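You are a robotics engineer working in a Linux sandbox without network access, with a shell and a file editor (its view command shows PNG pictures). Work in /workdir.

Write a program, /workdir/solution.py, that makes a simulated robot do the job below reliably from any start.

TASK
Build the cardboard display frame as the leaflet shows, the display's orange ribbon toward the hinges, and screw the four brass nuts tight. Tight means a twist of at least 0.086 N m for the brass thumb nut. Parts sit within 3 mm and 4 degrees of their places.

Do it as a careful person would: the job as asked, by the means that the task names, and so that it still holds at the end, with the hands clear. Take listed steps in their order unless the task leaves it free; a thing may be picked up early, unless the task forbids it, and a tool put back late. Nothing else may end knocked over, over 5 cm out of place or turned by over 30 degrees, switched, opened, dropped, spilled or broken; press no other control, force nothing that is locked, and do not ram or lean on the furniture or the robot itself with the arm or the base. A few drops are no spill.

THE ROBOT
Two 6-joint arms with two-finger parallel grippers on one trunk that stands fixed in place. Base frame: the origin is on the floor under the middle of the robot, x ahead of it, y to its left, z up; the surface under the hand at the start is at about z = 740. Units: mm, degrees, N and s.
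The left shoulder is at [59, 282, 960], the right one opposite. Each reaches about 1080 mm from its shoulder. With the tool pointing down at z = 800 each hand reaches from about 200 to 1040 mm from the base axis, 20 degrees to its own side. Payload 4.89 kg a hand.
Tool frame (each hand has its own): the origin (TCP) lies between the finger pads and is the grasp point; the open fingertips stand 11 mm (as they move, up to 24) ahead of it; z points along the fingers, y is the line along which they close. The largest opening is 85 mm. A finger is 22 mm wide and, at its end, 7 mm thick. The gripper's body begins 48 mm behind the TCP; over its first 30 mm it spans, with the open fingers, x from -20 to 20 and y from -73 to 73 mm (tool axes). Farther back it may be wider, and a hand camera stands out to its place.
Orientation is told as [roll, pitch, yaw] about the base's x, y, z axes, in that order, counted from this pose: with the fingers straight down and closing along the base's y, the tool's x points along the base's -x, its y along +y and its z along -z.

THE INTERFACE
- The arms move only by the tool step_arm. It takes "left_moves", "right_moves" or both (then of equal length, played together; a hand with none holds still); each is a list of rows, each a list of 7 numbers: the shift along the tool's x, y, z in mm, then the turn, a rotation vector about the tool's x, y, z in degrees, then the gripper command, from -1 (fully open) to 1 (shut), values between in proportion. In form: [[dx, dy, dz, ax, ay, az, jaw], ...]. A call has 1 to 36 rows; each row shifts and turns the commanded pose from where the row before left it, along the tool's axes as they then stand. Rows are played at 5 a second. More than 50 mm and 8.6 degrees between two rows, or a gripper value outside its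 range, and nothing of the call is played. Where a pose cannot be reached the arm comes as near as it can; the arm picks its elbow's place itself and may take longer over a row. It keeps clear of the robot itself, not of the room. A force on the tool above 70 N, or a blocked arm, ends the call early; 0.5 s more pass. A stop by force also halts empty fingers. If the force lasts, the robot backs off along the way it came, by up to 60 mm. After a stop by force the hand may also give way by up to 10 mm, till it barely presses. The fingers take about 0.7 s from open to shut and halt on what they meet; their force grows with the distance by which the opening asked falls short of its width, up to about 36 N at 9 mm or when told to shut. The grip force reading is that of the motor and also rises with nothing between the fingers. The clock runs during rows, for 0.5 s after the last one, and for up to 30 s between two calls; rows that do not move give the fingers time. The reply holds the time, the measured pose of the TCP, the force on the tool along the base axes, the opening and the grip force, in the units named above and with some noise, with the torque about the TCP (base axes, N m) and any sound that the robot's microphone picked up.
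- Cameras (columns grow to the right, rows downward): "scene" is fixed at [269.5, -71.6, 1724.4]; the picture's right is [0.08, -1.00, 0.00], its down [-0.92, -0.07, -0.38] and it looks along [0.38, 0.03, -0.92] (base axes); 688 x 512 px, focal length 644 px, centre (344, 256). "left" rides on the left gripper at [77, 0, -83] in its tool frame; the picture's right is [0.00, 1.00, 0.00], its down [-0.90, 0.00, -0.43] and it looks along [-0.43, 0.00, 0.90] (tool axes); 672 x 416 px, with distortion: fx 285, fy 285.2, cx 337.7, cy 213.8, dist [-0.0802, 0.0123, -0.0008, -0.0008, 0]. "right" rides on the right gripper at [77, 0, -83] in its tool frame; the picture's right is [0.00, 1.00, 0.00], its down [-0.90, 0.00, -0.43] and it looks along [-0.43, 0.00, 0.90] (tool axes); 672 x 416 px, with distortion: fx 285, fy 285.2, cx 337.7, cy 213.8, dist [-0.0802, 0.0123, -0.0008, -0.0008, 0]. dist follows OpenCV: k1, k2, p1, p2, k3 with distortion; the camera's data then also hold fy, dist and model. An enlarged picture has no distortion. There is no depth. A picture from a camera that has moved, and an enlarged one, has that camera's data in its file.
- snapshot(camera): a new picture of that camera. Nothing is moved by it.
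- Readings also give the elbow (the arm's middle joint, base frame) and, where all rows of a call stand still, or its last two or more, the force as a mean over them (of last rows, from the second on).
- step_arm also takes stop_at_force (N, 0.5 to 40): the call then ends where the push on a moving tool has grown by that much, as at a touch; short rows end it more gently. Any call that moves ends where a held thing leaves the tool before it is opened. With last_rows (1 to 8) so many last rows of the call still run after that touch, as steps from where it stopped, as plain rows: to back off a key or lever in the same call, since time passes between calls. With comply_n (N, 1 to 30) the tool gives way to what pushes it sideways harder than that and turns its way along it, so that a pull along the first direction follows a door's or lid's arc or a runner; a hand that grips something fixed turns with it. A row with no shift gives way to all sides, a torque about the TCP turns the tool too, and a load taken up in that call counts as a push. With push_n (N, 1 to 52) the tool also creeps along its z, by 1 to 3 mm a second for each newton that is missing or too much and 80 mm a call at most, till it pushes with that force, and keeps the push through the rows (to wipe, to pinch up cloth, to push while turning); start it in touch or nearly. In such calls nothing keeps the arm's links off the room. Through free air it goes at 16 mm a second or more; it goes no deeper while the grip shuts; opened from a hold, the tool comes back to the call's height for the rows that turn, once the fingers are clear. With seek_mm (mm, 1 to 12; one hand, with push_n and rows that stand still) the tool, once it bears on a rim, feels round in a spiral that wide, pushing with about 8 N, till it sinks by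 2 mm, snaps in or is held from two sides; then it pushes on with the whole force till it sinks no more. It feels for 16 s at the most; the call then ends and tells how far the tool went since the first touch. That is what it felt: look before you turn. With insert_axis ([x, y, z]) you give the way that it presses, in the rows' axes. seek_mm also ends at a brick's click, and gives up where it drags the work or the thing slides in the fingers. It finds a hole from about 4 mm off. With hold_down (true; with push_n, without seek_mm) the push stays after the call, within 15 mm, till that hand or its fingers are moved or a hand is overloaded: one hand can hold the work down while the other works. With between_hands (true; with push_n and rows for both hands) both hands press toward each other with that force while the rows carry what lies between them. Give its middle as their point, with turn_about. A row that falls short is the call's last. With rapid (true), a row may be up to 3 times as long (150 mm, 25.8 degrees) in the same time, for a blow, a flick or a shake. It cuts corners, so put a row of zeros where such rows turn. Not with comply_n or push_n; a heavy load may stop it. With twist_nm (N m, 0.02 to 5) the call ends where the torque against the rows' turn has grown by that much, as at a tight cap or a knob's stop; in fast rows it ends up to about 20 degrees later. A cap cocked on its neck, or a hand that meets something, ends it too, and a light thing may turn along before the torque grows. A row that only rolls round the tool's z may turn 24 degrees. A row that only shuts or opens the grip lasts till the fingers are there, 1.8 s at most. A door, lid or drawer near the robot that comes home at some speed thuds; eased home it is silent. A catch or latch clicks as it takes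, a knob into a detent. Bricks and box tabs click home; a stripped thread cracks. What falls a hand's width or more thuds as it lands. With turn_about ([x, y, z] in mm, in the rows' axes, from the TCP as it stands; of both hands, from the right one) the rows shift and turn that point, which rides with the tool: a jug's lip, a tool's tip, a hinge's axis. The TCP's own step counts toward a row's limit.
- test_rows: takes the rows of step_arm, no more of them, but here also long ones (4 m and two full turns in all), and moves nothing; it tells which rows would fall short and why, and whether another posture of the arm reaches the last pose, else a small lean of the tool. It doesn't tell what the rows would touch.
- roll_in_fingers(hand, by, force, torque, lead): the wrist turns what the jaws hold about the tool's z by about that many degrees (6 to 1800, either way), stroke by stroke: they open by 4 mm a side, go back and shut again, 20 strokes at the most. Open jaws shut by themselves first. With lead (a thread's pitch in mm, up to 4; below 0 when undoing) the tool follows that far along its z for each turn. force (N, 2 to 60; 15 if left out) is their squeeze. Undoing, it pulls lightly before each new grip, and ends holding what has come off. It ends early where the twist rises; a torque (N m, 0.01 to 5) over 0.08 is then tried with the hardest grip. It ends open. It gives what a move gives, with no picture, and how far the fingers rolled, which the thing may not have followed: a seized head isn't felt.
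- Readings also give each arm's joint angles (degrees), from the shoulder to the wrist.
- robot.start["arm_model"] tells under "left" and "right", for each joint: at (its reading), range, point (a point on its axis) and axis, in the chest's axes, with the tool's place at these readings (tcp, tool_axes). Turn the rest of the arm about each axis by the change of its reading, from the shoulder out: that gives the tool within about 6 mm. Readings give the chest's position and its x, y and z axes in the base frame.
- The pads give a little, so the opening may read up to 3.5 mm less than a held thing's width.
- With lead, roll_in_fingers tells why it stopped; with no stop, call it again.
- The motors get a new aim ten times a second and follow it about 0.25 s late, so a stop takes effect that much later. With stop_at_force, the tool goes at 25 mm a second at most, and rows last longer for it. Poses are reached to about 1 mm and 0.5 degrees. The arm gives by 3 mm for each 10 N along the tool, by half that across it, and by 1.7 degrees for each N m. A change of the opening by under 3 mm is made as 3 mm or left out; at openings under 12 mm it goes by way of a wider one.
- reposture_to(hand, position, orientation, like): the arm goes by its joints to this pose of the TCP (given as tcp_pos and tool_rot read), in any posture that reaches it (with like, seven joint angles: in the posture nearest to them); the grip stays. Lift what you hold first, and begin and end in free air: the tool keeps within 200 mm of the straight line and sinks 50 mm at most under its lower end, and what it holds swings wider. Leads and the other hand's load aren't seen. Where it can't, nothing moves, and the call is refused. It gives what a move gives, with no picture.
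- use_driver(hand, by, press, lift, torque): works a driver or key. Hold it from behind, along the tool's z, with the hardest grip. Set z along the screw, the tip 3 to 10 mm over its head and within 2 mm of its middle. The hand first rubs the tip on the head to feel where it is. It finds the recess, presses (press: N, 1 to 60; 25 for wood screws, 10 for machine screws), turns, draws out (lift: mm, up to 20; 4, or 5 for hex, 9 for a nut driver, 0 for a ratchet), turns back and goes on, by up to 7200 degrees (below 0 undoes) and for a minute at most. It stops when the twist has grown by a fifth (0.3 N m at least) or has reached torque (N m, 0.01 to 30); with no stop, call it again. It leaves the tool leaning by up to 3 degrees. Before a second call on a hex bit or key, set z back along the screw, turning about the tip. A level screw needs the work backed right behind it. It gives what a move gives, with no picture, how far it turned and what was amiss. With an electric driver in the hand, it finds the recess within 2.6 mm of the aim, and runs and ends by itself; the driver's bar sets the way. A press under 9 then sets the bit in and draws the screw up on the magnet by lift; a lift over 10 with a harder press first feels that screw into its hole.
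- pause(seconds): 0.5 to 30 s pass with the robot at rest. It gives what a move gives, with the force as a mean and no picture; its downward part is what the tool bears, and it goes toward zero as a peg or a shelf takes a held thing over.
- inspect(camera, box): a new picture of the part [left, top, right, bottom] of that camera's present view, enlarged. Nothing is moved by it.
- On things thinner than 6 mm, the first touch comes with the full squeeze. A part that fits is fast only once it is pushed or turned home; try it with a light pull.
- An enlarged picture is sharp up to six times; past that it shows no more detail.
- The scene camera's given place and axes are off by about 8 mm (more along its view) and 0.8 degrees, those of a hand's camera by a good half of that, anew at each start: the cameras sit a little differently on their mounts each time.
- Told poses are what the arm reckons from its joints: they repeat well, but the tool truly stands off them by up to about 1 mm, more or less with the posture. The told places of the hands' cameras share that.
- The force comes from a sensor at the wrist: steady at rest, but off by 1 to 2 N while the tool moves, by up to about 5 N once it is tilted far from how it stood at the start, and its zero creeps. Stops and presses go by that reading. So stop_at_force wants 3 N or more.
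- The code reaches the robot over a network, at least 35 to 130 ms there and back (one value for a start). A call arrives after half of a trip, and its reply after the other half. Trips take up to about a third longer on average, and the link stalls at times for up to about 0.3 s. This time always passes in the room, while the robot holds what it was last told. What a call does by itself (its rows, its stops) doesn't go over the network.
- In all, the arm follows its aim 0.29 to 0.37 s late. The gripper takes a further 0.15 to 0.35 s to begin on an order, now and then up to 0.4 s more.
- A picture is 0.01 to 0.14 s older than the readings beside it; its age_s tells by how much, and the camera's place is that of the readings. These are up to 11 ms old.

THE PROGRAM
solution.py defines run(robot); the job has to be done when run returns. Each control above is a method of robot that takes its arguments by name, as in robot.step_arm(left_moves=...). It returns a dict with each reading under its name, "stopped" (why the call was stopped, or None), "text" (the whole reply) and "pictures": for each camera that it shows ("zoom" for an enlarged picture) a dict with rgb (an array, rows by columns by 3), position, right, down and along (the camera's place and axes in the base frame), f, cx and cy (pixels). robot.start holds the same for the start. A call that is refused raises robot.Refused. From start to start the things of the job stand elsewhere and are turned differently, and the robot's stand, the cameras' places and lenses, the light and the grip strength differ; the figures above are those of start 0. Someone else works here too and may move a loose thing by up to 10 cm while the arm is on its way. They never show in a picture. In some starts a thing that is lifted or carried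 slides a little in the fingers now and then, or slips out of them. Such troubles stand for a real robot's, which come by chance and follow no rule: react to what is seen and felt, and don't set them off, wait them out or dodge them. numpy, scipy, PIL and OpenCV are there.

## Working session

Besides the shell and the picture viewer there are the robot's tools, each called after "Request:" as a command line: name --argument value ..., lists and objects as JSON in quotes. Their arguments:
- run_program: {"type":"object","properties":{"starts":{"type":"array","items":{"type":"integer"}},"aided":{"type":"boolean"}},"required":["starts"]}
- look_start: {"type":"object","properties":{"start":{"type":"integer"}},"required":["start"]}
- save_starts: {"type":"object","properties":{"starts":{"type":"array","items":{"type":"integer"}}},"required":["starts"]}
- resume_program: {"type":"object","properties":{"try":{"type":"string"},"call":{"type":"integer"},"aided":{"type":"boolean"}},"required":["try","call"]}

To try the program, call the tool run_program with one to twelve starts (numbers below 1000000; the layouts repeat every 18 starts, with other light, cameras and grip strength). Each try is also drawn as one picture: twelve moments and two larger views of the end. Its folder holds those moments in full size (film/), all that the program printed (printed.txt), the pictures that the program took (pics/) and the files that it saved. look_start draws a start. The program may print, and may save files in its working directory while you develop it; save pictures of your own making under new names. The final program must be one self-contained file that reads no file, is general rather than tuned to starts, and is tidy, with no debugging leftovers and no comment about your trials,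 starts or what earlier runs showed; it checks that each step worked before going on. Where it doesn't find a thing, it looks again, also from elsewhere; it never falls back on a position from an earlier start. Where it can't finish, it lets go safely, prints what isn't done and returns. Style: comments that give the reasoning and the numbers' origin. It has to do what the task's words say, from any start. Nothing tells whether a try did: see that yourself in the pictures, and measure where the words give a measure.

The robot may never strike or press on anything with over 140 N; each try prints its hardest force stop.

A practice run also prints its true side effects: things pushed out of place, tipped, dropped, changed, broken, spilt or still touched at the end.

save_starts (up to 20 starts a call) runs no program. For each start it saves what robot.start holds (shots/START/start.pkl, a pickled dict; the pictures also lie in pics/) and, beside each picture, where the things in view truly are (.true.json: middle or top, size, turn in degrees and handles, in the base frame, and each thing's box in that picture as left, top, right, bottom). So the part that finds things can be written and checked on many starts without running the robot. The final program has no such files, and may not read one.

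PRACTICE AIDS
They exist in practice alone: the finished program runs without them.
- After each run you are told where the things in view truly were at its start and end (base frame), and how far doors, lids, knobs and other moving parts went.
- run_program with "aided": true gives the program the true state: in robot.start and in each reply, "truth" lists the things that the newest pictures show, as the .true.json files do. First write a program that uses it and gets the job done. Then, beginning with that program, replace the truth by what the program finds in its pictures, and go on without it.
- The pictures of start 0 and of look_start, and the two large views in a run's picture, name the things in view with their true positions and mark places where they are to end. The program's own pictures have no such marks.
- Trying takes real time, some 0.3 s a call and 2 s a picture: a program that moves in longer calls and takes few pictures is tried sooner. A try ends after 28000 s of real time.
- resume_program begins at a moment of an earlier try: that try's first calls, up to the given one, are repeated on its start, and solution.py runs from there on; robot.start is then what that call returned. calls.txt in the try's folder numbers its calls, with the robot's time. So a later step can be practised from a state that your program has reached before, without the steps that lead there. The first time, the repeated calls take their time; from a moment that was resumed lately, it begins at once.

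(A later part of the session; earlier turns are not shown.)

```bash
cd /workdir; cat src/f_nuts.py
```

```text
# ---------------------------------------------------------------- the nuts

NUT_OPENING, NUT_SQUEEZE = 27.0, 11.0
# Leans at which camera and knuckles stay clear of the table.
LEANS = np.arange(-25.0, 51.0, 5.0)
# A stroke uses nearly the whole range of the last joint, in rows of 24 degrees.
STROKE_ROWS = 13
STROKE_ADVANCE = NUT_PITCH * STROKE_ROWS * 24.0 / 360.0
SEATED = LAYERS[-1][1] - NUT_BOTTOM
# Twists to reach (N m), and the turn allowed for each. The first is well over the 0.086 asked, for
# the sensor's error. A weak grip slips just short of it, and then has to show the second.
FINAL_TWISTS = ((0.14, 240.0), (0.10, 120.0))


def nut_depth(axis_z):
    """How far a nut reaches below its middle, for this upward part of its axis."""
    slant = np.sqrt(1.0 - np.minimum(axis_z ** 2, 1.0))
    return np.maximum(NUT_TOP * np.abs(axis_z) + 7.6 * slant, -NUT_BOTTOM * axis_z + 5.2 * slant)


def keeps(reference, level_weight, height_weight):
    """Conditions for a fit from one view: the nut stays near this place, and keeps this axis."""
    def conditions(frame):
        shift = (frame[:3, 3] - reference[:3, 3]) * [level_weight, level_weight, height_weight]
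        return np.concatenate([shift, 0.15 * np.degrees(frame[:3, 2] - reference[:3, 2])])
    return conditions


class Ground:
    """How far each place around a nut is from anything but bare table."""

    def __init__(self, views, nut, table_z):
        plans = [Plan([view], np.array([*nut[:2, 3], table_z + 2.0]), 160.0, 2.0) for view in views]
        self.points = plans[0].points
        # Fingers and shadows move between the views; what lies on the table does not.
        clutter = np.all([plan.clutter() for plan in plans], axis=0)
        clutter &= np.linalg.norm(self.points[..., :2] - nut[:2, 3], axis=-1) > 10.0
        clutter = ndimage.binary_opening(clutter, np.ones((2, 2)))
        self.room = 2.0 * ndimage.distance_transform_edt(np.pad(~clutter, 1))[1:-1, 1:-1]

    def crowding(self, point, yaw):
        """How much stands where the open fingers would come down."""
        feet = carry(flat_pose(point, yaw), grid_points((-11, -4, 4, 11), (-20, -15, -10, 10, 15, 20)))
        index = np.rint((feet - self.points[0, 0])[:, :2] / 2.0).astype(int)
        return np.maximum(0.0, 4.0 - self.room[index[:, 0], index[:, 1]]).mean()

    def free_places(self, near):
        """Bare places with room for the fingers, the roomy and near ones first."""
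        points, room = self.points[::4, ::4].reshape(-1, 3), self.room[::4, ::4].ravel()
        score = np.minimum(room, 40.0) - 0.08 * np.linalg.norm(points - near, axis=1)
        return [points[index] for index in np.argsort(-score) if room[index] > 20.0]


class Fastener:
    def __init__(self, bench):
        self.bench, self.room = bench, bench.room
        self.spots, self.misses = [], []
        self.begun, self.tight = set(), set()

    def fasten_all(self):
        """All four nuts are begun before any is tightened. The frame lies loose on the table,
        so for the tightening one hand holds it down while the other turns."""
        bench = self.bench
        for _ in range(40):
            if len(self.begun) < len(HOLES) and bench.attempt(self.next_nut) is False:
                break
        left, right = bench.arms
        right_end = 1 if bench.plate[1, 0] < 0 else -1
        for worker, holder, end in ((right, left, right_end), (left, right, -right_end)):
            for _ in range(4):
                studs = [k for k in sorted(self.begun - self.tight) if HOLES[k, 0] * end > 0]
                if studs:
                    bench.attempt(self.tighten_end, worker, holder, end, studs)

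    def stud(self, k, height):
        return carry(self.bench.plate, HOLES[k] + height * UP)

    def find_spots(self):
        """Places off the finished studs that may be nuts. Each failure at a place counts against
        it, and twice if nothing like a nut showed there; the search goes on till a likely place is found."""
        bench, self.spots = self.bench, []
        for views, _, seen in bench.overviews():
            taken = [carry(plate, HOLES[k] + SEATED * UP) for k in self.begun for plate in (seen, bench.plate)]
            self.spots += [spot for spot in NUT.spots(bench.table_plan(views, 1.0))
                           if all(np.linalg.norm(np.cross(unit(spot - views[0].eye), spot - nut)) > 16.0 for nut in taken)
                           and np.linalg.norm(spot - seen[:3, 3]) < 450.0 and self.missed(spot) < 6]
            self.spots.sort(key=self.missed)
            log("spots", [s[:2].round().tolist() for s in self.spots])  #D
            if self.spots and self.missed(self.spots[0]) < 2:
                break
        bench.stale = False

    def missed(self, spot):
        return sum(np.linalg.norm(spot - miss) < 15.0 for miss in self.misses)

    def next_nut(self):
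        """Takes one nut a step further: onto a stud, or first upright and within easy reach.
        Gives False when there is none left to be found."""
        bench = self.bench
        if bench.stale or not self.spots or self.missed(self.spots[0]):
            self.find_spots()
        if not self.spots:
            return False
        spot = self.spots.pop(0)
        arm = bench.use(min(bench.arms, key=lambda arm: arm.strain(pose(spot + 60.0 * UP, TOOL_DOWN)) - arm.outward * spot[1] / 100))
        bench.measure_stack(arm)
        swing = 17.0 * self.missed(spot)
        self.misses += [spot, spot]
        middle, wides, nears = self.sight(arm, spot, swing)
        self.misses.pop()
        nut, share = NUT.find_pose(nears, middle)
        log("nut", arm.side, fmt(nut), "share %.2f" % share, middle.round(1))  #D
        if share < 0.45:
            raise Trouble("what seemed to be a nut does not show as one from close by")
        self.room.include(nut[:3, 3] + NUT_RADIUS * heading(np.arange(0.0, 360.0, 45.0)))
        for k in range(len(HOLES)):
            if level_gap(pose(self.stud(k, 0.0)), nut) < 3.0 and self.on_stud(arm, k, nut[:3, 3]) is not None:
                return True
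        ground = Ground(wides, nut, bench.table_z)
        held, lean = self.pick(arm, nut, self.grips(arm, nut, ground))
        self.misses.pop()
        free = [k for k in range(len(HOLES)) if k not in self.begun and self.room.allows(arm, self.turning_pose(arm, self.stud(k, 70.0)))]
        # For turning, it must lie along the tool's axis with half its knurl between the pads.
        if free and tilt_of(held) > 174.0 and abs(held[0, 3]) < 2.5 and held[2, 3] < finger_reach(2 * NUT_RADIUS) + 0.5:
            self.begin(arm, held, max(free, key=lambda k: -arm.outward * self.stud(k, 0.0)[1]))
        else:
            self.lay_anew(arm, ground, held, lean)
        return True

    def sight(self, arm, spot, swing):
        """Looks from two sides, which tells a nut from a drawing of one. Gives its place and the wide
        and near views. swing turns both viewpoints round it, for a new look after a failure."""
        arm.opening = FULL_OPEN
        wides, nears, points = [], [], []
        for side in (-50.0, 50.0):
            arm.travel(self.room.viewpoint(arm, spot, 105.0, arm.bearing(spot) + swing + side))
            wides.append(arm.look([spot], 110.0))
            seen = NUT.spots(Plan(wides[-1:], spot, 60.0, 1.0))
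            spot = min(seen, key=lambda point, spot=spot: np.linalg.norm(point - spot), default=None)
            if spot is None:
                raise Trouble("no nut lies where one seemed to be")
            points.append(spot)
            nears.append(arm.look([spot], 22.0))
        middle, miss = crossing([view.eye for view in wides], points)
        log("   crossing", middle.round(1), "miss %.1f" % miss)  #D
        if miss > 4.0 or not 1.0 < middle[2] - self.bench.table_z < 50.0:
            raise Trouble("no nut lies where one seemed to be")
        return middle, wides, nears

    def grips(self, arm, nut, ground):
        """Grips across the knurl, best first: the tool's pose, and the lean at which to set the nut
        down again. A change of lean between taking and setting down tips the nut by as much."""
        middle, axis = nut[:3, 3], nut[:3, 2]
        standing = abs(axis[2]) > 0.97
        support = middle[2] - nut_depth(axis[2])
        # On the peg strip, 8 mm high, the fingertips stay above the pegs' 6 mm.
        floor = support + (6.8 if 5.0 < support - self.bench.table_z < 11.0 else 0.8)
        azimuth = np.degrees(np.arctan2(axis[1], axis[0]))
        along_knurl = np.linspace(-NUT_TOP, NUT_TOP, 10)
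        options = []
        sines, cosines = np.sin(np.radians(LEANS)), np.cos(np.radians(LEANS))
        for yaw, aside in itertools.product(np.arange(0.0, 360.0, 15.0) if standing else (azimuth, azimuth + 180.0), (0, -3, 3, -6, 6)):
            crowding = ground.crowding(middle + aside * heading(yaw), yaw)
            tipped = np.degrees(np.arctan2(axis @ heading(yaw), axis[2]))
            for lean, sin, cos in zip(LEANS, sines, cosines):
                depth = min(3.5 if standing else 5.0, (middle[2] - floor - 11.0 * abs(sin) - aside * sin) / cos)
                covered = (depth + along_knurl * np.cos(np.radians(tipped - lean)) > 0.0).sum()
                if covered < 5:
                    continue
                left = np.radians(np.abs(wrap(tipped + LEANS - lean)))
                fall = np.maximum(0.0, depth * cosines + 11.0 * np.abs(sines) + aside * sines - nut_depth(np.cos(left)))
                costs = np.degrees(left) + 1.5 * fall + 0.1 * np.abs(LEANS)
                axes = tool_axes(yaw, lean)
                tool = pose(middle - axes @ [aside, 0.0, finger_reach(2 * NUT_RADIUS) - depth], axes)
                cost = costs.min() - covered + 0.1 * abs(lean) + 0.3 * abs(aside) + 15.0 * crowding
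                # An upright nut that is taken straight and centred needs no setting down.
                cost -= 10.0 * (axis[2] > 0.97 and lean == aside == 0)
                options.append((cost + abs(wrap(yaw - arm.bearing(middle) - 40.0)) / 100, tool, LEANS[costs.argmin()]))
        chosen = []
        for _, tool, lean in sorted(options, key=lambda option: option[0]):
            distinct = all(abs(tool[:3, 1] @ other[:3, 1]) < 0.8 for other, _ in chosen)
            if distinct and self.room.allows(arm, tool) and self.room.allows(arm, raised(tool, 40.0)):
                chosen.append((tool, lean))
        return chosen

    def pick(self, arm, nut, grips):
        """Takes up the nut with the first grip that finds room. Gives the nut's pose in the tool's
        frame and that grip's lean for setting down."""
        for tool, lean in grips:
            arm.opening = NUT_OPENING
            arm.travel(raised(tool, 25.0))
            seen, share = fit([arm.look([nut[:3, 3]], 20.0)], NUT, nut, conditions=keeps(nut, 0.0, 3.0))
            log("   over nut", fmt(seen), "share %.2f" % share, "tool", fmt(tool), "put lean", lean)  #D
            if share < 0.45 or gap(seen, nut)[0] > 4.0:
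                raise Trouble("the nut is no longer where it was seen")
            tool = pose(seen[:3, 3] - nut[:3, 3]) @ tool
            arm.settle(raised(tool, 18.0))
            if arm.lower(tool, 4.0):
                # On something as low as the peg strip the tips still reach 3 mm down the knurl.
                if arm.tool[2, 3] > tool[2, 3] + 1.8 and fingertips(arm.tool, NUT_OPENING)[:, 2].max() > seen[2, 3] + 1.5:
                    arm.rise(25.0)
                    continue
                arm.rise(0.8)
            # 5 mm under the knurl's width gives about 18 N.
            if not 13.5 < arm.grip(NUT_SQUEEZE) < 17.0:
                raise Trouble(f"the fingers closed to {arm.read('grip_width')} mm, not on the nut")
            arm.way_back, held = arm.tool, inverse(arm.tool) @ seen
            held[1, 3] = 0.0
            arm.rise(30.0)
            return self.held_pose(arm, held), lean
        raise Trouble("the fingers find no way to the nut")

    @staticmethod
    def held_pose(arm, held):
        """Where the nut lies in the hand now. One view tells its distance poorly, so it is taken
        to lie as deep between the pads as it did, as far as the picture allows."""
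        view = arm.look([carry(arm.tool, held[:3, 3])], 20.0)
        expected = arm.tool_at(view) @ held
        frame, share = fit([view], NUT, expected, (4.0,) + NUT.reaches, keeps(expected, 0.0, 2.0))
        free = fit([view], NUT, frame)[0]  #D
        log("   nut held", fmt(inverse(arm.tool_at(view)) @ frame), "share %.2f" % share, "was", held[:3, 3].round(2), "free", fmt(inverse(arm.tool_at(view)) @ free), "w", arm.read("grip_width"), arm.read("grip_force"))  #D
        if share < 0.45:
            raise Trouble("the nut is not in the hand as it was")
        return inverse(arm.tool_at(view)) @ frame

    def lay_anew(self, arm, ground, held, lean):
        """Sets the nut down on bare table near the plate, from where it is taken again."""
        bench = self.bench
        for place in ground.free_places(bench.plate[:3, 3])[:150]:
            if min(other.strain(pose(place + 60.0 * UP, TOOL_DOWN)) for other in bench.arms) > 0.0:
                continue
            for swing in sorted(range(-150, 151, 30), key=abs):
                axes = tool_axes(yaw_of(arm.aim) + 180.0 + swing, lean)
                tool = pose(place - axes @ held[:3, 3], axes)
                lowest = min(fingertips(tool, 2 * NUT_RADIUS)[:, 2].min(), place[2] - nut_depth((tool @ held)[2, 2]))
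                tool = raised(tool, bench.table_z - lowest)
                if self.room.allows(arm, tool) and self.room.allows(arm, raised(tool, 55.0)):
                    log("   lay anew", fmt(tool), "nut", fmt(tool @ held))  #D
                    arm.travel(raised(tool, 20.0), hang=6.0)
                    arm.lower(raised(tool, -3.0), 3.5)
                    arm.way_back = None
                    arm.grip(NUT_OPENING + 6.0)
                    arm.rise(30.0)
                    self.spots.insert(0, place + 8.0 * UP)
                    return
        raise Trouble("there is no free place to set the nut down")

    @staticmethod
    def turning_pose(arm, point):
        """Fingers down, the last joint wound back for a whole stroke."""
        return pose(point, tool_axes(arm.bearing(point) + 12.0 * STROKE_ROWS))

    def begin(self, arm, held, k):
        """Sets the nut on the stud, whose tip enters it by 3 mm, and gives it two strokes."""
        over = self.turning_pose(arm, self.stud(k, STUD_TOP - NUT_BOTTOM))
        # From 22 mm up the camera sees the stud past the nut.
        arm.travel(raised(over @ pose(-held[:3, 3]), 22.0), hang=6.0)
        over = pose(self.bench.stud_shift(arm, HOLES[k:k + 1])) @ over
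        for _ in range(4):
            held = self.held_pose(arm, held)
            if (over @ held)[2, 2] < np.cos(np.radians(6.0)):
                raise Trouble("the nut lies aslant in the fingers")
            touching = over @ pose(-held[:3, 3])
            arm.settle(raised(touching, 4.0))
            touched = arm.lower(raised(arm.aim, -11.0), 4.0)
            sunk = touching[2, 3] - arm.tool[2, 3]
            log("   on stud", k, "touched", touched, "sunk %.2f" % sunk, (arm.tool[:2, 3] - touching[:2, 3]).round(2), arm.read("wrist_force"))  #D
            if not touched:
                raise Trouble("the nut met no stud")
            if sunk > 1.5:
                break
            # It stood on the tip, which tells how deep it really lies between the pads.
            held[2, 3] -= sunk
            arm.rise(7.0)
        else:
            raise Trouble("the nut does not go onto the stud")
        arm.way_back = None
        self.wind(arm, 2, held[:3, 3])
        left_at = carry(arm.tool, held[:3, 3])
        arm.rise(25.0)
        if self.on_stud(arm, k, left_at) is None:
            raise Trouble("the nut does not sit on its stud")

    @staticmethod
    def wind(arm, strokes, centre=(0.0, 0.0, 0.0)):
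        """Turns the nut clockwise, stroke by stroke, following its thread down, until it resists.
        centre is the nut's place in the tool's frame. Ends open; tells whether it resisted."""
        start, angles = arm.aim @ pose(centre), 24.0 * np.arange(STROKE_ROWS + 1)
        for stroke in range(strokes):
            depths = stroke * STROKE_ADVANCE + NUT_PITCH * angles / 360.0
            if stroke:
                # The way back starts from where the hand truly is, so that errors do not add up.
                arm.aim = arm.tool
                if arm.play([start @ nudge([0, 0, depths[0], 0, 0, angle]) @ inverse(pose(centre)) for angle in angles[::-1]]):
                    raise Trouble(f"the open hand was stopped beside the nut ({arm.reply['stopped']})")
            if arm.opening != NUT_SQUEEZE and not 13.5 < arm.grip(NUT_SQUEEZE) < 17.5:
                raise Trouble(f"the fingers closed to {arm.read('grip_width')} mm, not on the nut")
            forward = [start @ nudge([0, 0, depth, 0, 0, angle]) @ inverse(pose(centre)) for depth, angle in zip(depths, angles)]
            # Running down takes up to 0.05 N m.
            stopped = arm.play(forward, twist_nm=0.09)
            log("   stroke", stroke, arm.tool[:3, 3].round(1), arm.read("wrist_force"), arm.read("wrist_torque"), arm.read("grip_width"))  #D
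            arm.grip(NUT_OPENING)
            if stopped:
                return True
        return False

    def on_stud(self, arm, k, middle):
        """The pose of the nut that stands upright on this stud, or None. Notes which it was.
        middle is where to expect it, as the hand drags the loose frame a little."""
        arm.opening = max(arm.opening, NUT_OPENING + 16.0)
        arm.travel(self.room.viewpoint(arm, middle, 65.0, yaw_of(arm.aim) + 180.0))
        nut, share = fit([arm.look([middle], 20.0)], NUT, pose(middle), (4.0,) + NUT.reaches, keeps(pose(middle), 1.0, 0.3))
        log("   nut on stud", k, fmt(inverse(self.bench.plate @ pose(HOLES[k])) @ nut), "share %.2f" % share, "off expected", (nut[:3, 3] - middle).round(2))  #D
        if share < 0.5 or level_gap(nut, pose(middle)) > 3.5 or tilt_of(nut) > 7.0:
            self.begun.discard(k)
            return None
        self.begun.add(k)
        return nut

    def hold_frame(self, arm, end):
        """Shut fingertips press with 10 N on the bezel's end bar, between two studs. The hand leans
        45 degrees outward, which leaves the other one room to turn."""
        plate = self.bench.plate
        arm.opening = 0.0
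        for swing, (yaw, roll) in itertools.product((0, -25, 25, -50, 50), ((90, 45), (-90, -45))):
            axes = tool_axes(yaw_of(plate) + 90.0 * (1 + end) + swing + yaw, 0.0, roll)
            tool = pose(carry(plate, [64.0 * end, 0.0, 0.0]) - finger_reach(0.0) * axes[:, 2], axes)
            tool = raised(tool, plate[2, 3] + self.bench.stack_top - fingertips(tool, 0.0)[:, 2].min())
            if self.room.allows(arm, raised(tool, 8.0)) and self.room.allows(arm, raised(tool, 35.0)):
                arm.travel(arm.cleared(tool))
                touched = arm.lower(raised(tool, -9.0), 4.0)
                log("holder", arm.side, touched, fmt(arm.tool), "vs", fmt(tool))  #D
                if not touched or abs(arm.tool[2, 3] - tool[2, 3]) > 6.0:
                    raise Trouble("the holding hand does not find the bezel's top")
                arm.play([arm.aim] * 5, push_n=10.0, hold_down=True, insert_axis=(-axes[2]).round(4).tolist())
                return
        raise Trouble(f"the {arm.side} hand cannot reach the frame to hold it")

    def tighten_end(self, worker, holder, end, studs):
        bench = self.bench
        if bench.stale:
            next(bench.overviews())
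            bench.stale = False
        bench.measure_stack(bench.use(worker), end)
        self.hold_frame(holder, -end)
        for k in studs:
            self.tighten(worker, k, end)
        bench.park(worker)
        holder.rise(30.0)

    def tighten(self, arm, k, end):
        """Runs the nut down and twists it tight. It counts as tight when the wrist has felt the
        twist and the picture shows the nut down on the bezel; one just begun stands 3.5 mm higher."""
        twisted = False
        for _ in range(4):
            self.bench.measure_stack(arm, end)
            nut = self.on_stud(arm, k, self.stud(k, SEATED + 1.5))
            if nut is None:
                raise Trouble("a nut is missing from its stud")
            if twisted and nut[2, 3] < self.stud(k, SEATED + 1.8)[2]:
                self.tight.add(k)
                return
            # The fingertips end 1 mm above the knurl's lower rim.
            tool = self.turning_pose(arm, nut[:3, 3] + (finger_reach(2 * NUT_RADIUS) - 3.5) * UP)
            arm.opening = NUT_OPENING
            arm.travel(raised(tool, 15.0))
            if arm.lower(tool, 4.0):
                raise Trouble("the fingers met something beside the nut")
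            arm.settle(tool)
            twisted = self.wind(arm, 7) and any(self.twist(arm, *final) for final in FINAL_TWISTS)
            arm.rise(25.0)
        raise Trouble("a nut does not come tight")

    @staticmethod
    def twist(arm, torque, turn_by):
        """From the last joint's middle, with the hardest grip. Tells whether the torque was felt."""
        arm.move(pose(arm.aim[:3, 3], tool_axes(arm.bearing(arm.aim[:3, 3]) + 60.0)))
        stopped = arm.call("roll_in_fingers", hand=arm.side, by=turn_by, force=36.0, torque=torque, lead=NUT_PITCH)
        log("   final", [l for l in arm.reply["text"].split("\n") if l.startswith(("fingers", "strokes", "stopped"))])  #D
        arm.aim = arm.tool
        arm.grip(NUT_OPENING)
        return "torque asked" in (stopped or "")


def run(robot):
    robot = robot if type(robot).__name__ == "Replay" else Recorder(robot)  #D
    bench = Bench(robot)
    fastener = Fastener(bench)
    if all(any(bench.attempt(bench.calibrate, arm) for _ in range(4)) for arm in bench.arms):
        Stacker(bench).lay_all()
    if bench.level == len(LAYERS):
        __import__("pickle").dump(dict(start={k: v for k, v in robot.start.items() if k != "pictures"}, pics={c: {k: v for k, v in p.items() if k != "rgb"} for c, p in robot.start["pictures"].items()}, corr=[a.correction for a in bench.arms], plate=bench.plate, ground=bench.room.ground, t=CLOCK[0]), open("state.pkl", "wb"))  #D
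        fastener.fasten_all()
    for arm in bench.arms:
        bench.attempt(bench.park, arm)
    undone = [f"lay the {part.name}" for part, _ in LAYERS[bench.level:]]
    if len(fastener.tight) < len(HOLES):
        undone.append(f"screw {len(HOLES) - len(fastener.tight)} of the nuts tight")
    log("end")  #D
    print("Not done: " + ", ".join(undone) + "." if undone else "The frame is built and its four nuts are tight.")
```

```bash
cd /workdir; ls runs/044_start311 | head; awk -F/ '$1>470 && $1<1000' runs/044_start311/log.txt | cut -c1-200 | grep -v "^[0-9/]* *step\|^[0-9/]* *call" | head -200
```

```text
calls.txt
film
film.png
log.txt
pics
poses.txt
printed.txt
replies.pkl
solution.py
state.pkl
478/157    nut held [ 0.99  0.08 21.62] yaw -134.39 tilt 172.52 share 1.00 was [ 1.05  0.   21.5 ] free [ 0.06  0.07 22.94] yaw -134.39 tilt 172.61 w 15.9 16.6
478/157    lay anew [ 793.79 -100.56  770.08] yaw -135.00 tilt 175.00 nut [794.37 -99.87 748.46] yaw -0.38 tilt 2.49
481/157    stop right 483.4 stopped in row 8 (right hand): the force on the tool changed by as much as was asked; the commanded pose now l [0.5 0.1 1.2]
491/158    outline shares [np.float64(0.9), np.float64(0.9)]
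491/160    joint [655.97  45.4  746.61] yaw -46.21 tilt 0.00 share 0.69
491/160 plate right [655.97  45.4  746.61] yaw -46.21 tilt 0.00 share 0.69
499/164    crossing [795.4 -99.9 750.7] miss 0.0
499/164 nut right [795.51 -99.37 747.43] yaw -0.02 tilt 0.93 share 0.94 [795.4 -99.9 750.7]
502/165    over nut [795.21 -99.26 747.4 ] yaw -0.01 tilt 1.43 share 0.97 tool [795.51 -99.37 768.46] yaw -90.00 tilt 180.00 put lean 0.0
511/166    nut held [-0.93  0.07 21.02] yaw -89.89 tilt 178.08 share 0.99 was [-0.7  0.  20.9] free [-2.3   0.07 22.91] yaw -89.89 tilt 178.18 w 15.7 17.3
511/166    stop right 512.9 stopped in row 5 (right hand): the held thing left the tool; the commanded pose is now the measured one [0.5 0.1 0.2]
513/166 PRINT Noticed: the right hand did not get to [587.  73. 823.] (stopped in row 5 (right hand): the held thing left the tool; the commanded pose is now the measured one).
513/166 TROUBLE in next_nut
524/175 overview plate [660.38  48.76 752.14] yaw -46.19 tilt 0.07
524/175 spots [[794.0, -104.0], [638.0, -111.0], [915.0, 278.0]]
532/176    outline shares [np.float64(0.87), np.float64(0.88)]
532/178    joint [655.88  45.52 746.64] yaw -46.21 tilt 0.00 share 0.72
532/178 plate right [655.88  45.52 746.64] yaw -46.21 tilt 0.00 share 0.72
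540/182    crossing [ 789.2 -106.2  746.9] miss 0.3
540/182 nut right [ 788.62 -106.51  749.05] yaw 4.94 tilt 48.05 share 0.97 [ 789.2 -106.2  746.9]
544/183    over nut [ 788.76 -106.15  749.07] yaw 5.20 tilt 47.19 share 0.68 tool [ 789.98 -115.17  767.85] yaw -81.12 tilt 155.00 put lean 20.0
550/183    stop right 551.1 stopped in row 4 (right hand): the held thing left the tool; the commanded pose is now the measured one [ 0.9 -1.1  0.9]
551/183 PRINT Noticed: stopped in row 4 (right hand): the held thing left the tool; the commanded pose is now the measured one.
551/183 TROUBLE in next_nut
564/192 overview plate [660.4   48.77 752.05] yaw -46.18 tilt 0.07
564/192 spots [[638.0, -111.0], [915.0, 278.0]]
572/193    outline shares [np.float64(0.91), np.float64(0.89)]
572/195    joint [655.96  45.44 746.67] yaw -46.20 tilt 0.00 share 0.70
572/195 plate right [655.96  45.44 746.67] yaw -46.20 tilt 0.00 share 0.70
580/199    crossing [ 634.3 -113.2  746.2] miss 0.6
580/199 nut right [ 633.69 -114.74  749.38] yaw 12.75 tilt 50.63 share 0.97 [ 634.3 -113.2  746.2]
584/200    over nut [ 634.03 -115.38  749.38] yaw 12.29 tilt 49.50 share 0.94 tool [ 637.83 -125.13  767.95] yaw -68.25 tilt 165.00 put lean 35.0
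591/201    nut held [-6.42  0.1  20.58] yaw -78.30 tilt 145.66 share 0.60 was [-5.7   0.   20.42] free [-6.07  0.3  19.89] yaw -80.09 tilt 143.54 w 15.7 17.4
591/201    lay anew [535.35 -68.62 768.77] yaw -68.25 tilt 145.00 nut [537.69 -74.74 748.23] yaw 7.78 tilt 0.68
595/201    stop right 597.0 stopped in row 8 (right hand): the force on the tool changed by as much as was asked; the commanded pose now l [-2.7  3.5  0.3]
608/202    outline shares [np.float64(0.88), np.float64(0.89)]
608/204    joint [655.78  45.55 746.68] yaw -46.21 tilt 0.00 share 0.72
608/204 plate right [655.78  45.55 746.68] yaw -46.21 tilt 0.00 share 0.72
616/208    crossing [538.7 -74.7 750.7] miss 0.0
616/208 nut right [538.38 -74.95 747.82] yaw -0.00 tilt 0.84 share 0.95 [538.7 -74.7 750.7]
619/209    over nut [538.62 -75.08 747.79] yaw 0.00 tilt 1.01 share 0.99 tool [538.38 -74.95 768.85] yaw -90.00 tilt 180.00 put lean 0.0
627/210    nut held [-0.21  0.12 20.83] yaw -90.30 tilt 177.86 share 1.00 was [-0.29  0.   20.71] free [-1.76  0.07 22.99] yaw -90.32 tilt 177.81 w 15.9 16.1
632/211    near studs [-0.27 -0.43  0.  ] share 0.96
632/212    nut held [-0.31  0.08 20.95] yaw -90.32 tilt 177.73 share 0.94 was [-0.21  0.12 20.83] free [-1.83  0.09 23.05] yaw -90.31 tilt 178.08 w 15.9 16.6
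634/212    stop right 635.3 stopped in row 4 (right hand): the force on the tool changed by as much as was asked; the commanded pose now l [0.6 0.  1.3]
635/212    on stud 2 touched True sunk 3.13 [-0.28  0.02] [0.6 0.  1.3]
640/212    stroke 0 [586.   72.6 797.2] [0.1 0.8 3.8] [0.   0.06 0.04] 15.9
651/212    stroke 1 [586.1  73.2 797. ] [0.5 0.7 0.4] [-0.08  0.04  0.02] 15.7
657/213    nut on stud 2 [ 0.38 -0.58 28.72] yaw 46.21 tilt 2.06 share 0.94 off expected [ 0.06 -0.34 -0.65]
666/214    outline shares [np.float64(0.87), np.float64(0.88)]
666/216    joint [655.28  45.77 746.26] yaw -46.00 tilt 0.00 share 0.64
666/216 plate left [655.28  45.77 746.26] yaw -46.00 tilt 0.00 share 0.64
672/220    crossing [838.  211.3 807.2] miss 0.1
672/220 PRINT Noticed: no nut lies where one seemed to be.
672/220 TROUBLE in next_nut
682/229 overview plate [660.    48.83 752.01] yaw -46.14 tilt 0.07
682/229 spots [[915.0, 278.0]]
700/241 overview plate None
700/241 spots [[850.0, 379.0], [978.0, -103.0], [915.0, 278.0]]
708/242    outline shares [np.float64(0.77), np.float64(0.77)]
708/244    joint [655.25  45.81 746.59] yaw -45.99 tilt 0.00 share 0.65
708/244 plate left [655.25  45.81 746.59] yaw -45.99 tilt 0.00 share 0.65
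708/244 PRINT Noticed: the left hand cannot get a view of [850. 379. 752.].
708/244 TROUBLE in next_nut
718/253 overview plate [659.95  48.77 752.28] yaw -46.15 tilt 0.07
718/253 spots [[915.0, 278.0]]
737/265 overview plate None
737/265 spots [[915.0, 278.0], [850.0, 379.0]]
737/265 overview plate [655.58  46.47 745.27] yaw -45.80 tilt 0.04
737/265 spots [[682.0, 48.0], [1044.0, 0.0], [977.0, 358.0], [915.0, 278.0], [850.0, 379.0]]
747/266    outline shares [np.float64(0.88), np.float64(0.86)]
747/268    joint [655.44  45.72 746.63] yaw -46.03 tilt 0.01 share 0.67
747/268 plate left [655.44  45.72 746.63] yaw -46.03 tilt 0.01 share 0.67
755/272    crossing [713.  -12.9 729.3] miss 30.7
755/272 PRINT Noticed: no nut lies where one seemed to be.
755/272 TROUBLE in next_nut
765/281 overview plate [659.99  48.81 752.07] yaw -46.14 tilt 0.07
765/281 spots [[915.0, 278.0]]
783/293 overview plate None
783/293 spots [[973.0, -100.0], [915.0, 278.0], [850.0, 379.0]]
790/294    outline shares [np.float64(0.77), np.float64(0.77)]
790/296    joint [655.28  45.5  746.92] yaw -46.18 tilt 0.00 share 0.64
790/296 plate right [655.28  45.5  746.92] yaw -46.18 tilt 0.00 share 0.64
794/297 PRINT Noticed: no nut lies where one seemed to be.
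794/297 TROUBLE in next_nut
803/306 overview plate [659.98  48.8  752.05] yaw -46.11 tilt 0.07
803/306 spots [[915.0, 278.0]]
821/318 overview plate None
821/318 spots [[915.0, 278.0], [850.0, 379.0]]
821/318 overview plate [666.92  51.74 714.38] yaw -44.41 tilt 0.05
821/318 spots [[979.0, 359.0], [1044.0, -2.0], [915.0, 278.0], [850.0, 379.0], [684.0, 46.0]]
829/319    outline shares [np.float64(0.89), np.float64(0.88)]
829/321    joint [655.28  46.   746.6 ] yaw -45.99 tilt 0.00 share 0.64
829/321 plate left [655.28  46.   746.6 ] yaw -45.99 tilt 0.00 share 0.64
829/321 PRINT Noticed: the left hand cannot get a view of [979. 359. 752.].
829/321 TROUBLE in next_nut
838/330 overview plate [659.99  48.81 752.  ] yaw -46.11 tilt 0.07
838/330 spots [[915.0, 278.0]]
856/342 overview plate None
856/342 spots [[722.0, -21.0], [915.0, 278.0], [851.0, 380.0], [978.0, -102.0]]
864/343    outline shares [np.float64(0.84), np.float64(0.83)]
864/345    joint [655.47  45.52 746.58] yaw -46.16 tilt 0.00 share 0.64
864/345 plate right [655.47  45.52 746.58] yaw -46.16 tilt 0.00 share 0.64
872/349    crossing [680.4 -24.7 777.5] miss 0.2
872/349 nut right [680.29 -25.28 775.61] yaw 0.01 tilt 1.28 share 0.94 [680.4 -24.7 777.5]
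875/350    nut on stud 1 [ 0.19 -0.13 28.79] yaw 46.15 tilt 1.40 share 0.96 off expected [-0.04  0.06 -0.24]
879/359 overview plate [659.98  48.79 752.06] yaw -46.12 tilt 0.07
879/359 spots [[915.0, 278.0]]
897/371 overview plate None
897/371 spots [[915.0, 278.0], [851.0, 380.0]]
897/371 overview plate [666.57  51.78 714.89] yaw -44.76 tilt 0.03
897/371 spots [[1052.0, -1.0], [915.0, 278.0], [851.0, 380.0], [682.0, 48.0]]
906/372    outline shares [np.float64(0.85), np.float64(0.84)]
906/374    joint [655.13  45.5  746.7 ] yaw -46.18 tilt 0.01 share 0.64
906/374 plate right [655.13  45.5  746.7 ] yaw -46.18 tilt 0.01 share 0.64
906/374 PRINT Noticed: the right hand cannot get a view of [1052.   -1.  752.].
906/374 TROUBLE in next_nut
915/383 overview plate [659.98  48.8  752.09] yaw -46.13 tilt 0.07
915/383 spots [[915.0, 278.0]]
934/395 overview plate None
934/395 spots [[915.0, 278.0], [851.0, 380.0]]
934/395 overview plate [666.93  52.07 714.37] yaw -45.13 tilt 0.03
934/395 spots [[780.0, -104.0], [915.0, 278.0], [851.0, 380.0], [682.0, 47.0], [1046.0, 0.0], [978.0, 359.0]]
942/396    outline shares [np.float64(0.81), np.float64(0.81)]
942/398    joint [655.4   45.66 746.93] yaw -46.18 tilt 0.00 share 0.64
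942/398 plate right [655.4   45.66 746.93] yaw -46.18 tilt 0.00 share 0.64
951/402    crossing [ 796.1 -112.6  747.9] miss 0.3
951/402 nut right [ 795.6  -113.9   747.82] yaw -3.29 tilt 89.81 share 0.86 [ 796.1 -112.6  747.9]
954/403    over nut [ 795.71 -113.51  747.82] yaw -3.14 tilt 91.66 share 0.93 tool [ 795.   -124.36  767.82] yaw -93.29 tilt 160.00 put lean 50.0
964/404    nut held [-3.95  0.08 22.65] yaw -90.10 tilt 107.65 share 0.93 was [-3.42  0.   22.33] free [-4.8   0.07 23.91] yaw -90.16 tilt 107.34 w 15.9 16.1
964/404    lay anew [668.82 -72.98 767.43] yaw -3.29 tilt 130.00 nut [683.6  -73.9  749.84] yaw 86.73 tilt 22.35
982/405    outline shares [np.float64(0.87), np.float64(0.85)]
982/407    joint [655.49  45.61 746.8 ] yaw -46.16 tilt 0.00 share 0.64
982/407 plate right [655.49  45.61 746.8 ] yaw -46.16 tilt 0.00 share 0.64
990/411    crossing [681.  -74.9 751.4] miss 0.5
990/411 nut right [680.91 -74.32 747.59] yaw -0.04 tilt 0.96 share 0.93 [681.  -74.9 751.4]
993/412    over nut [680.93 -74.48 747.57] yaw -0.02 tilt 1.38 share 1.00 tool [680.91 -74.32 768.62] yaw -90.00 tilt 180.00 put lean 0.0
```

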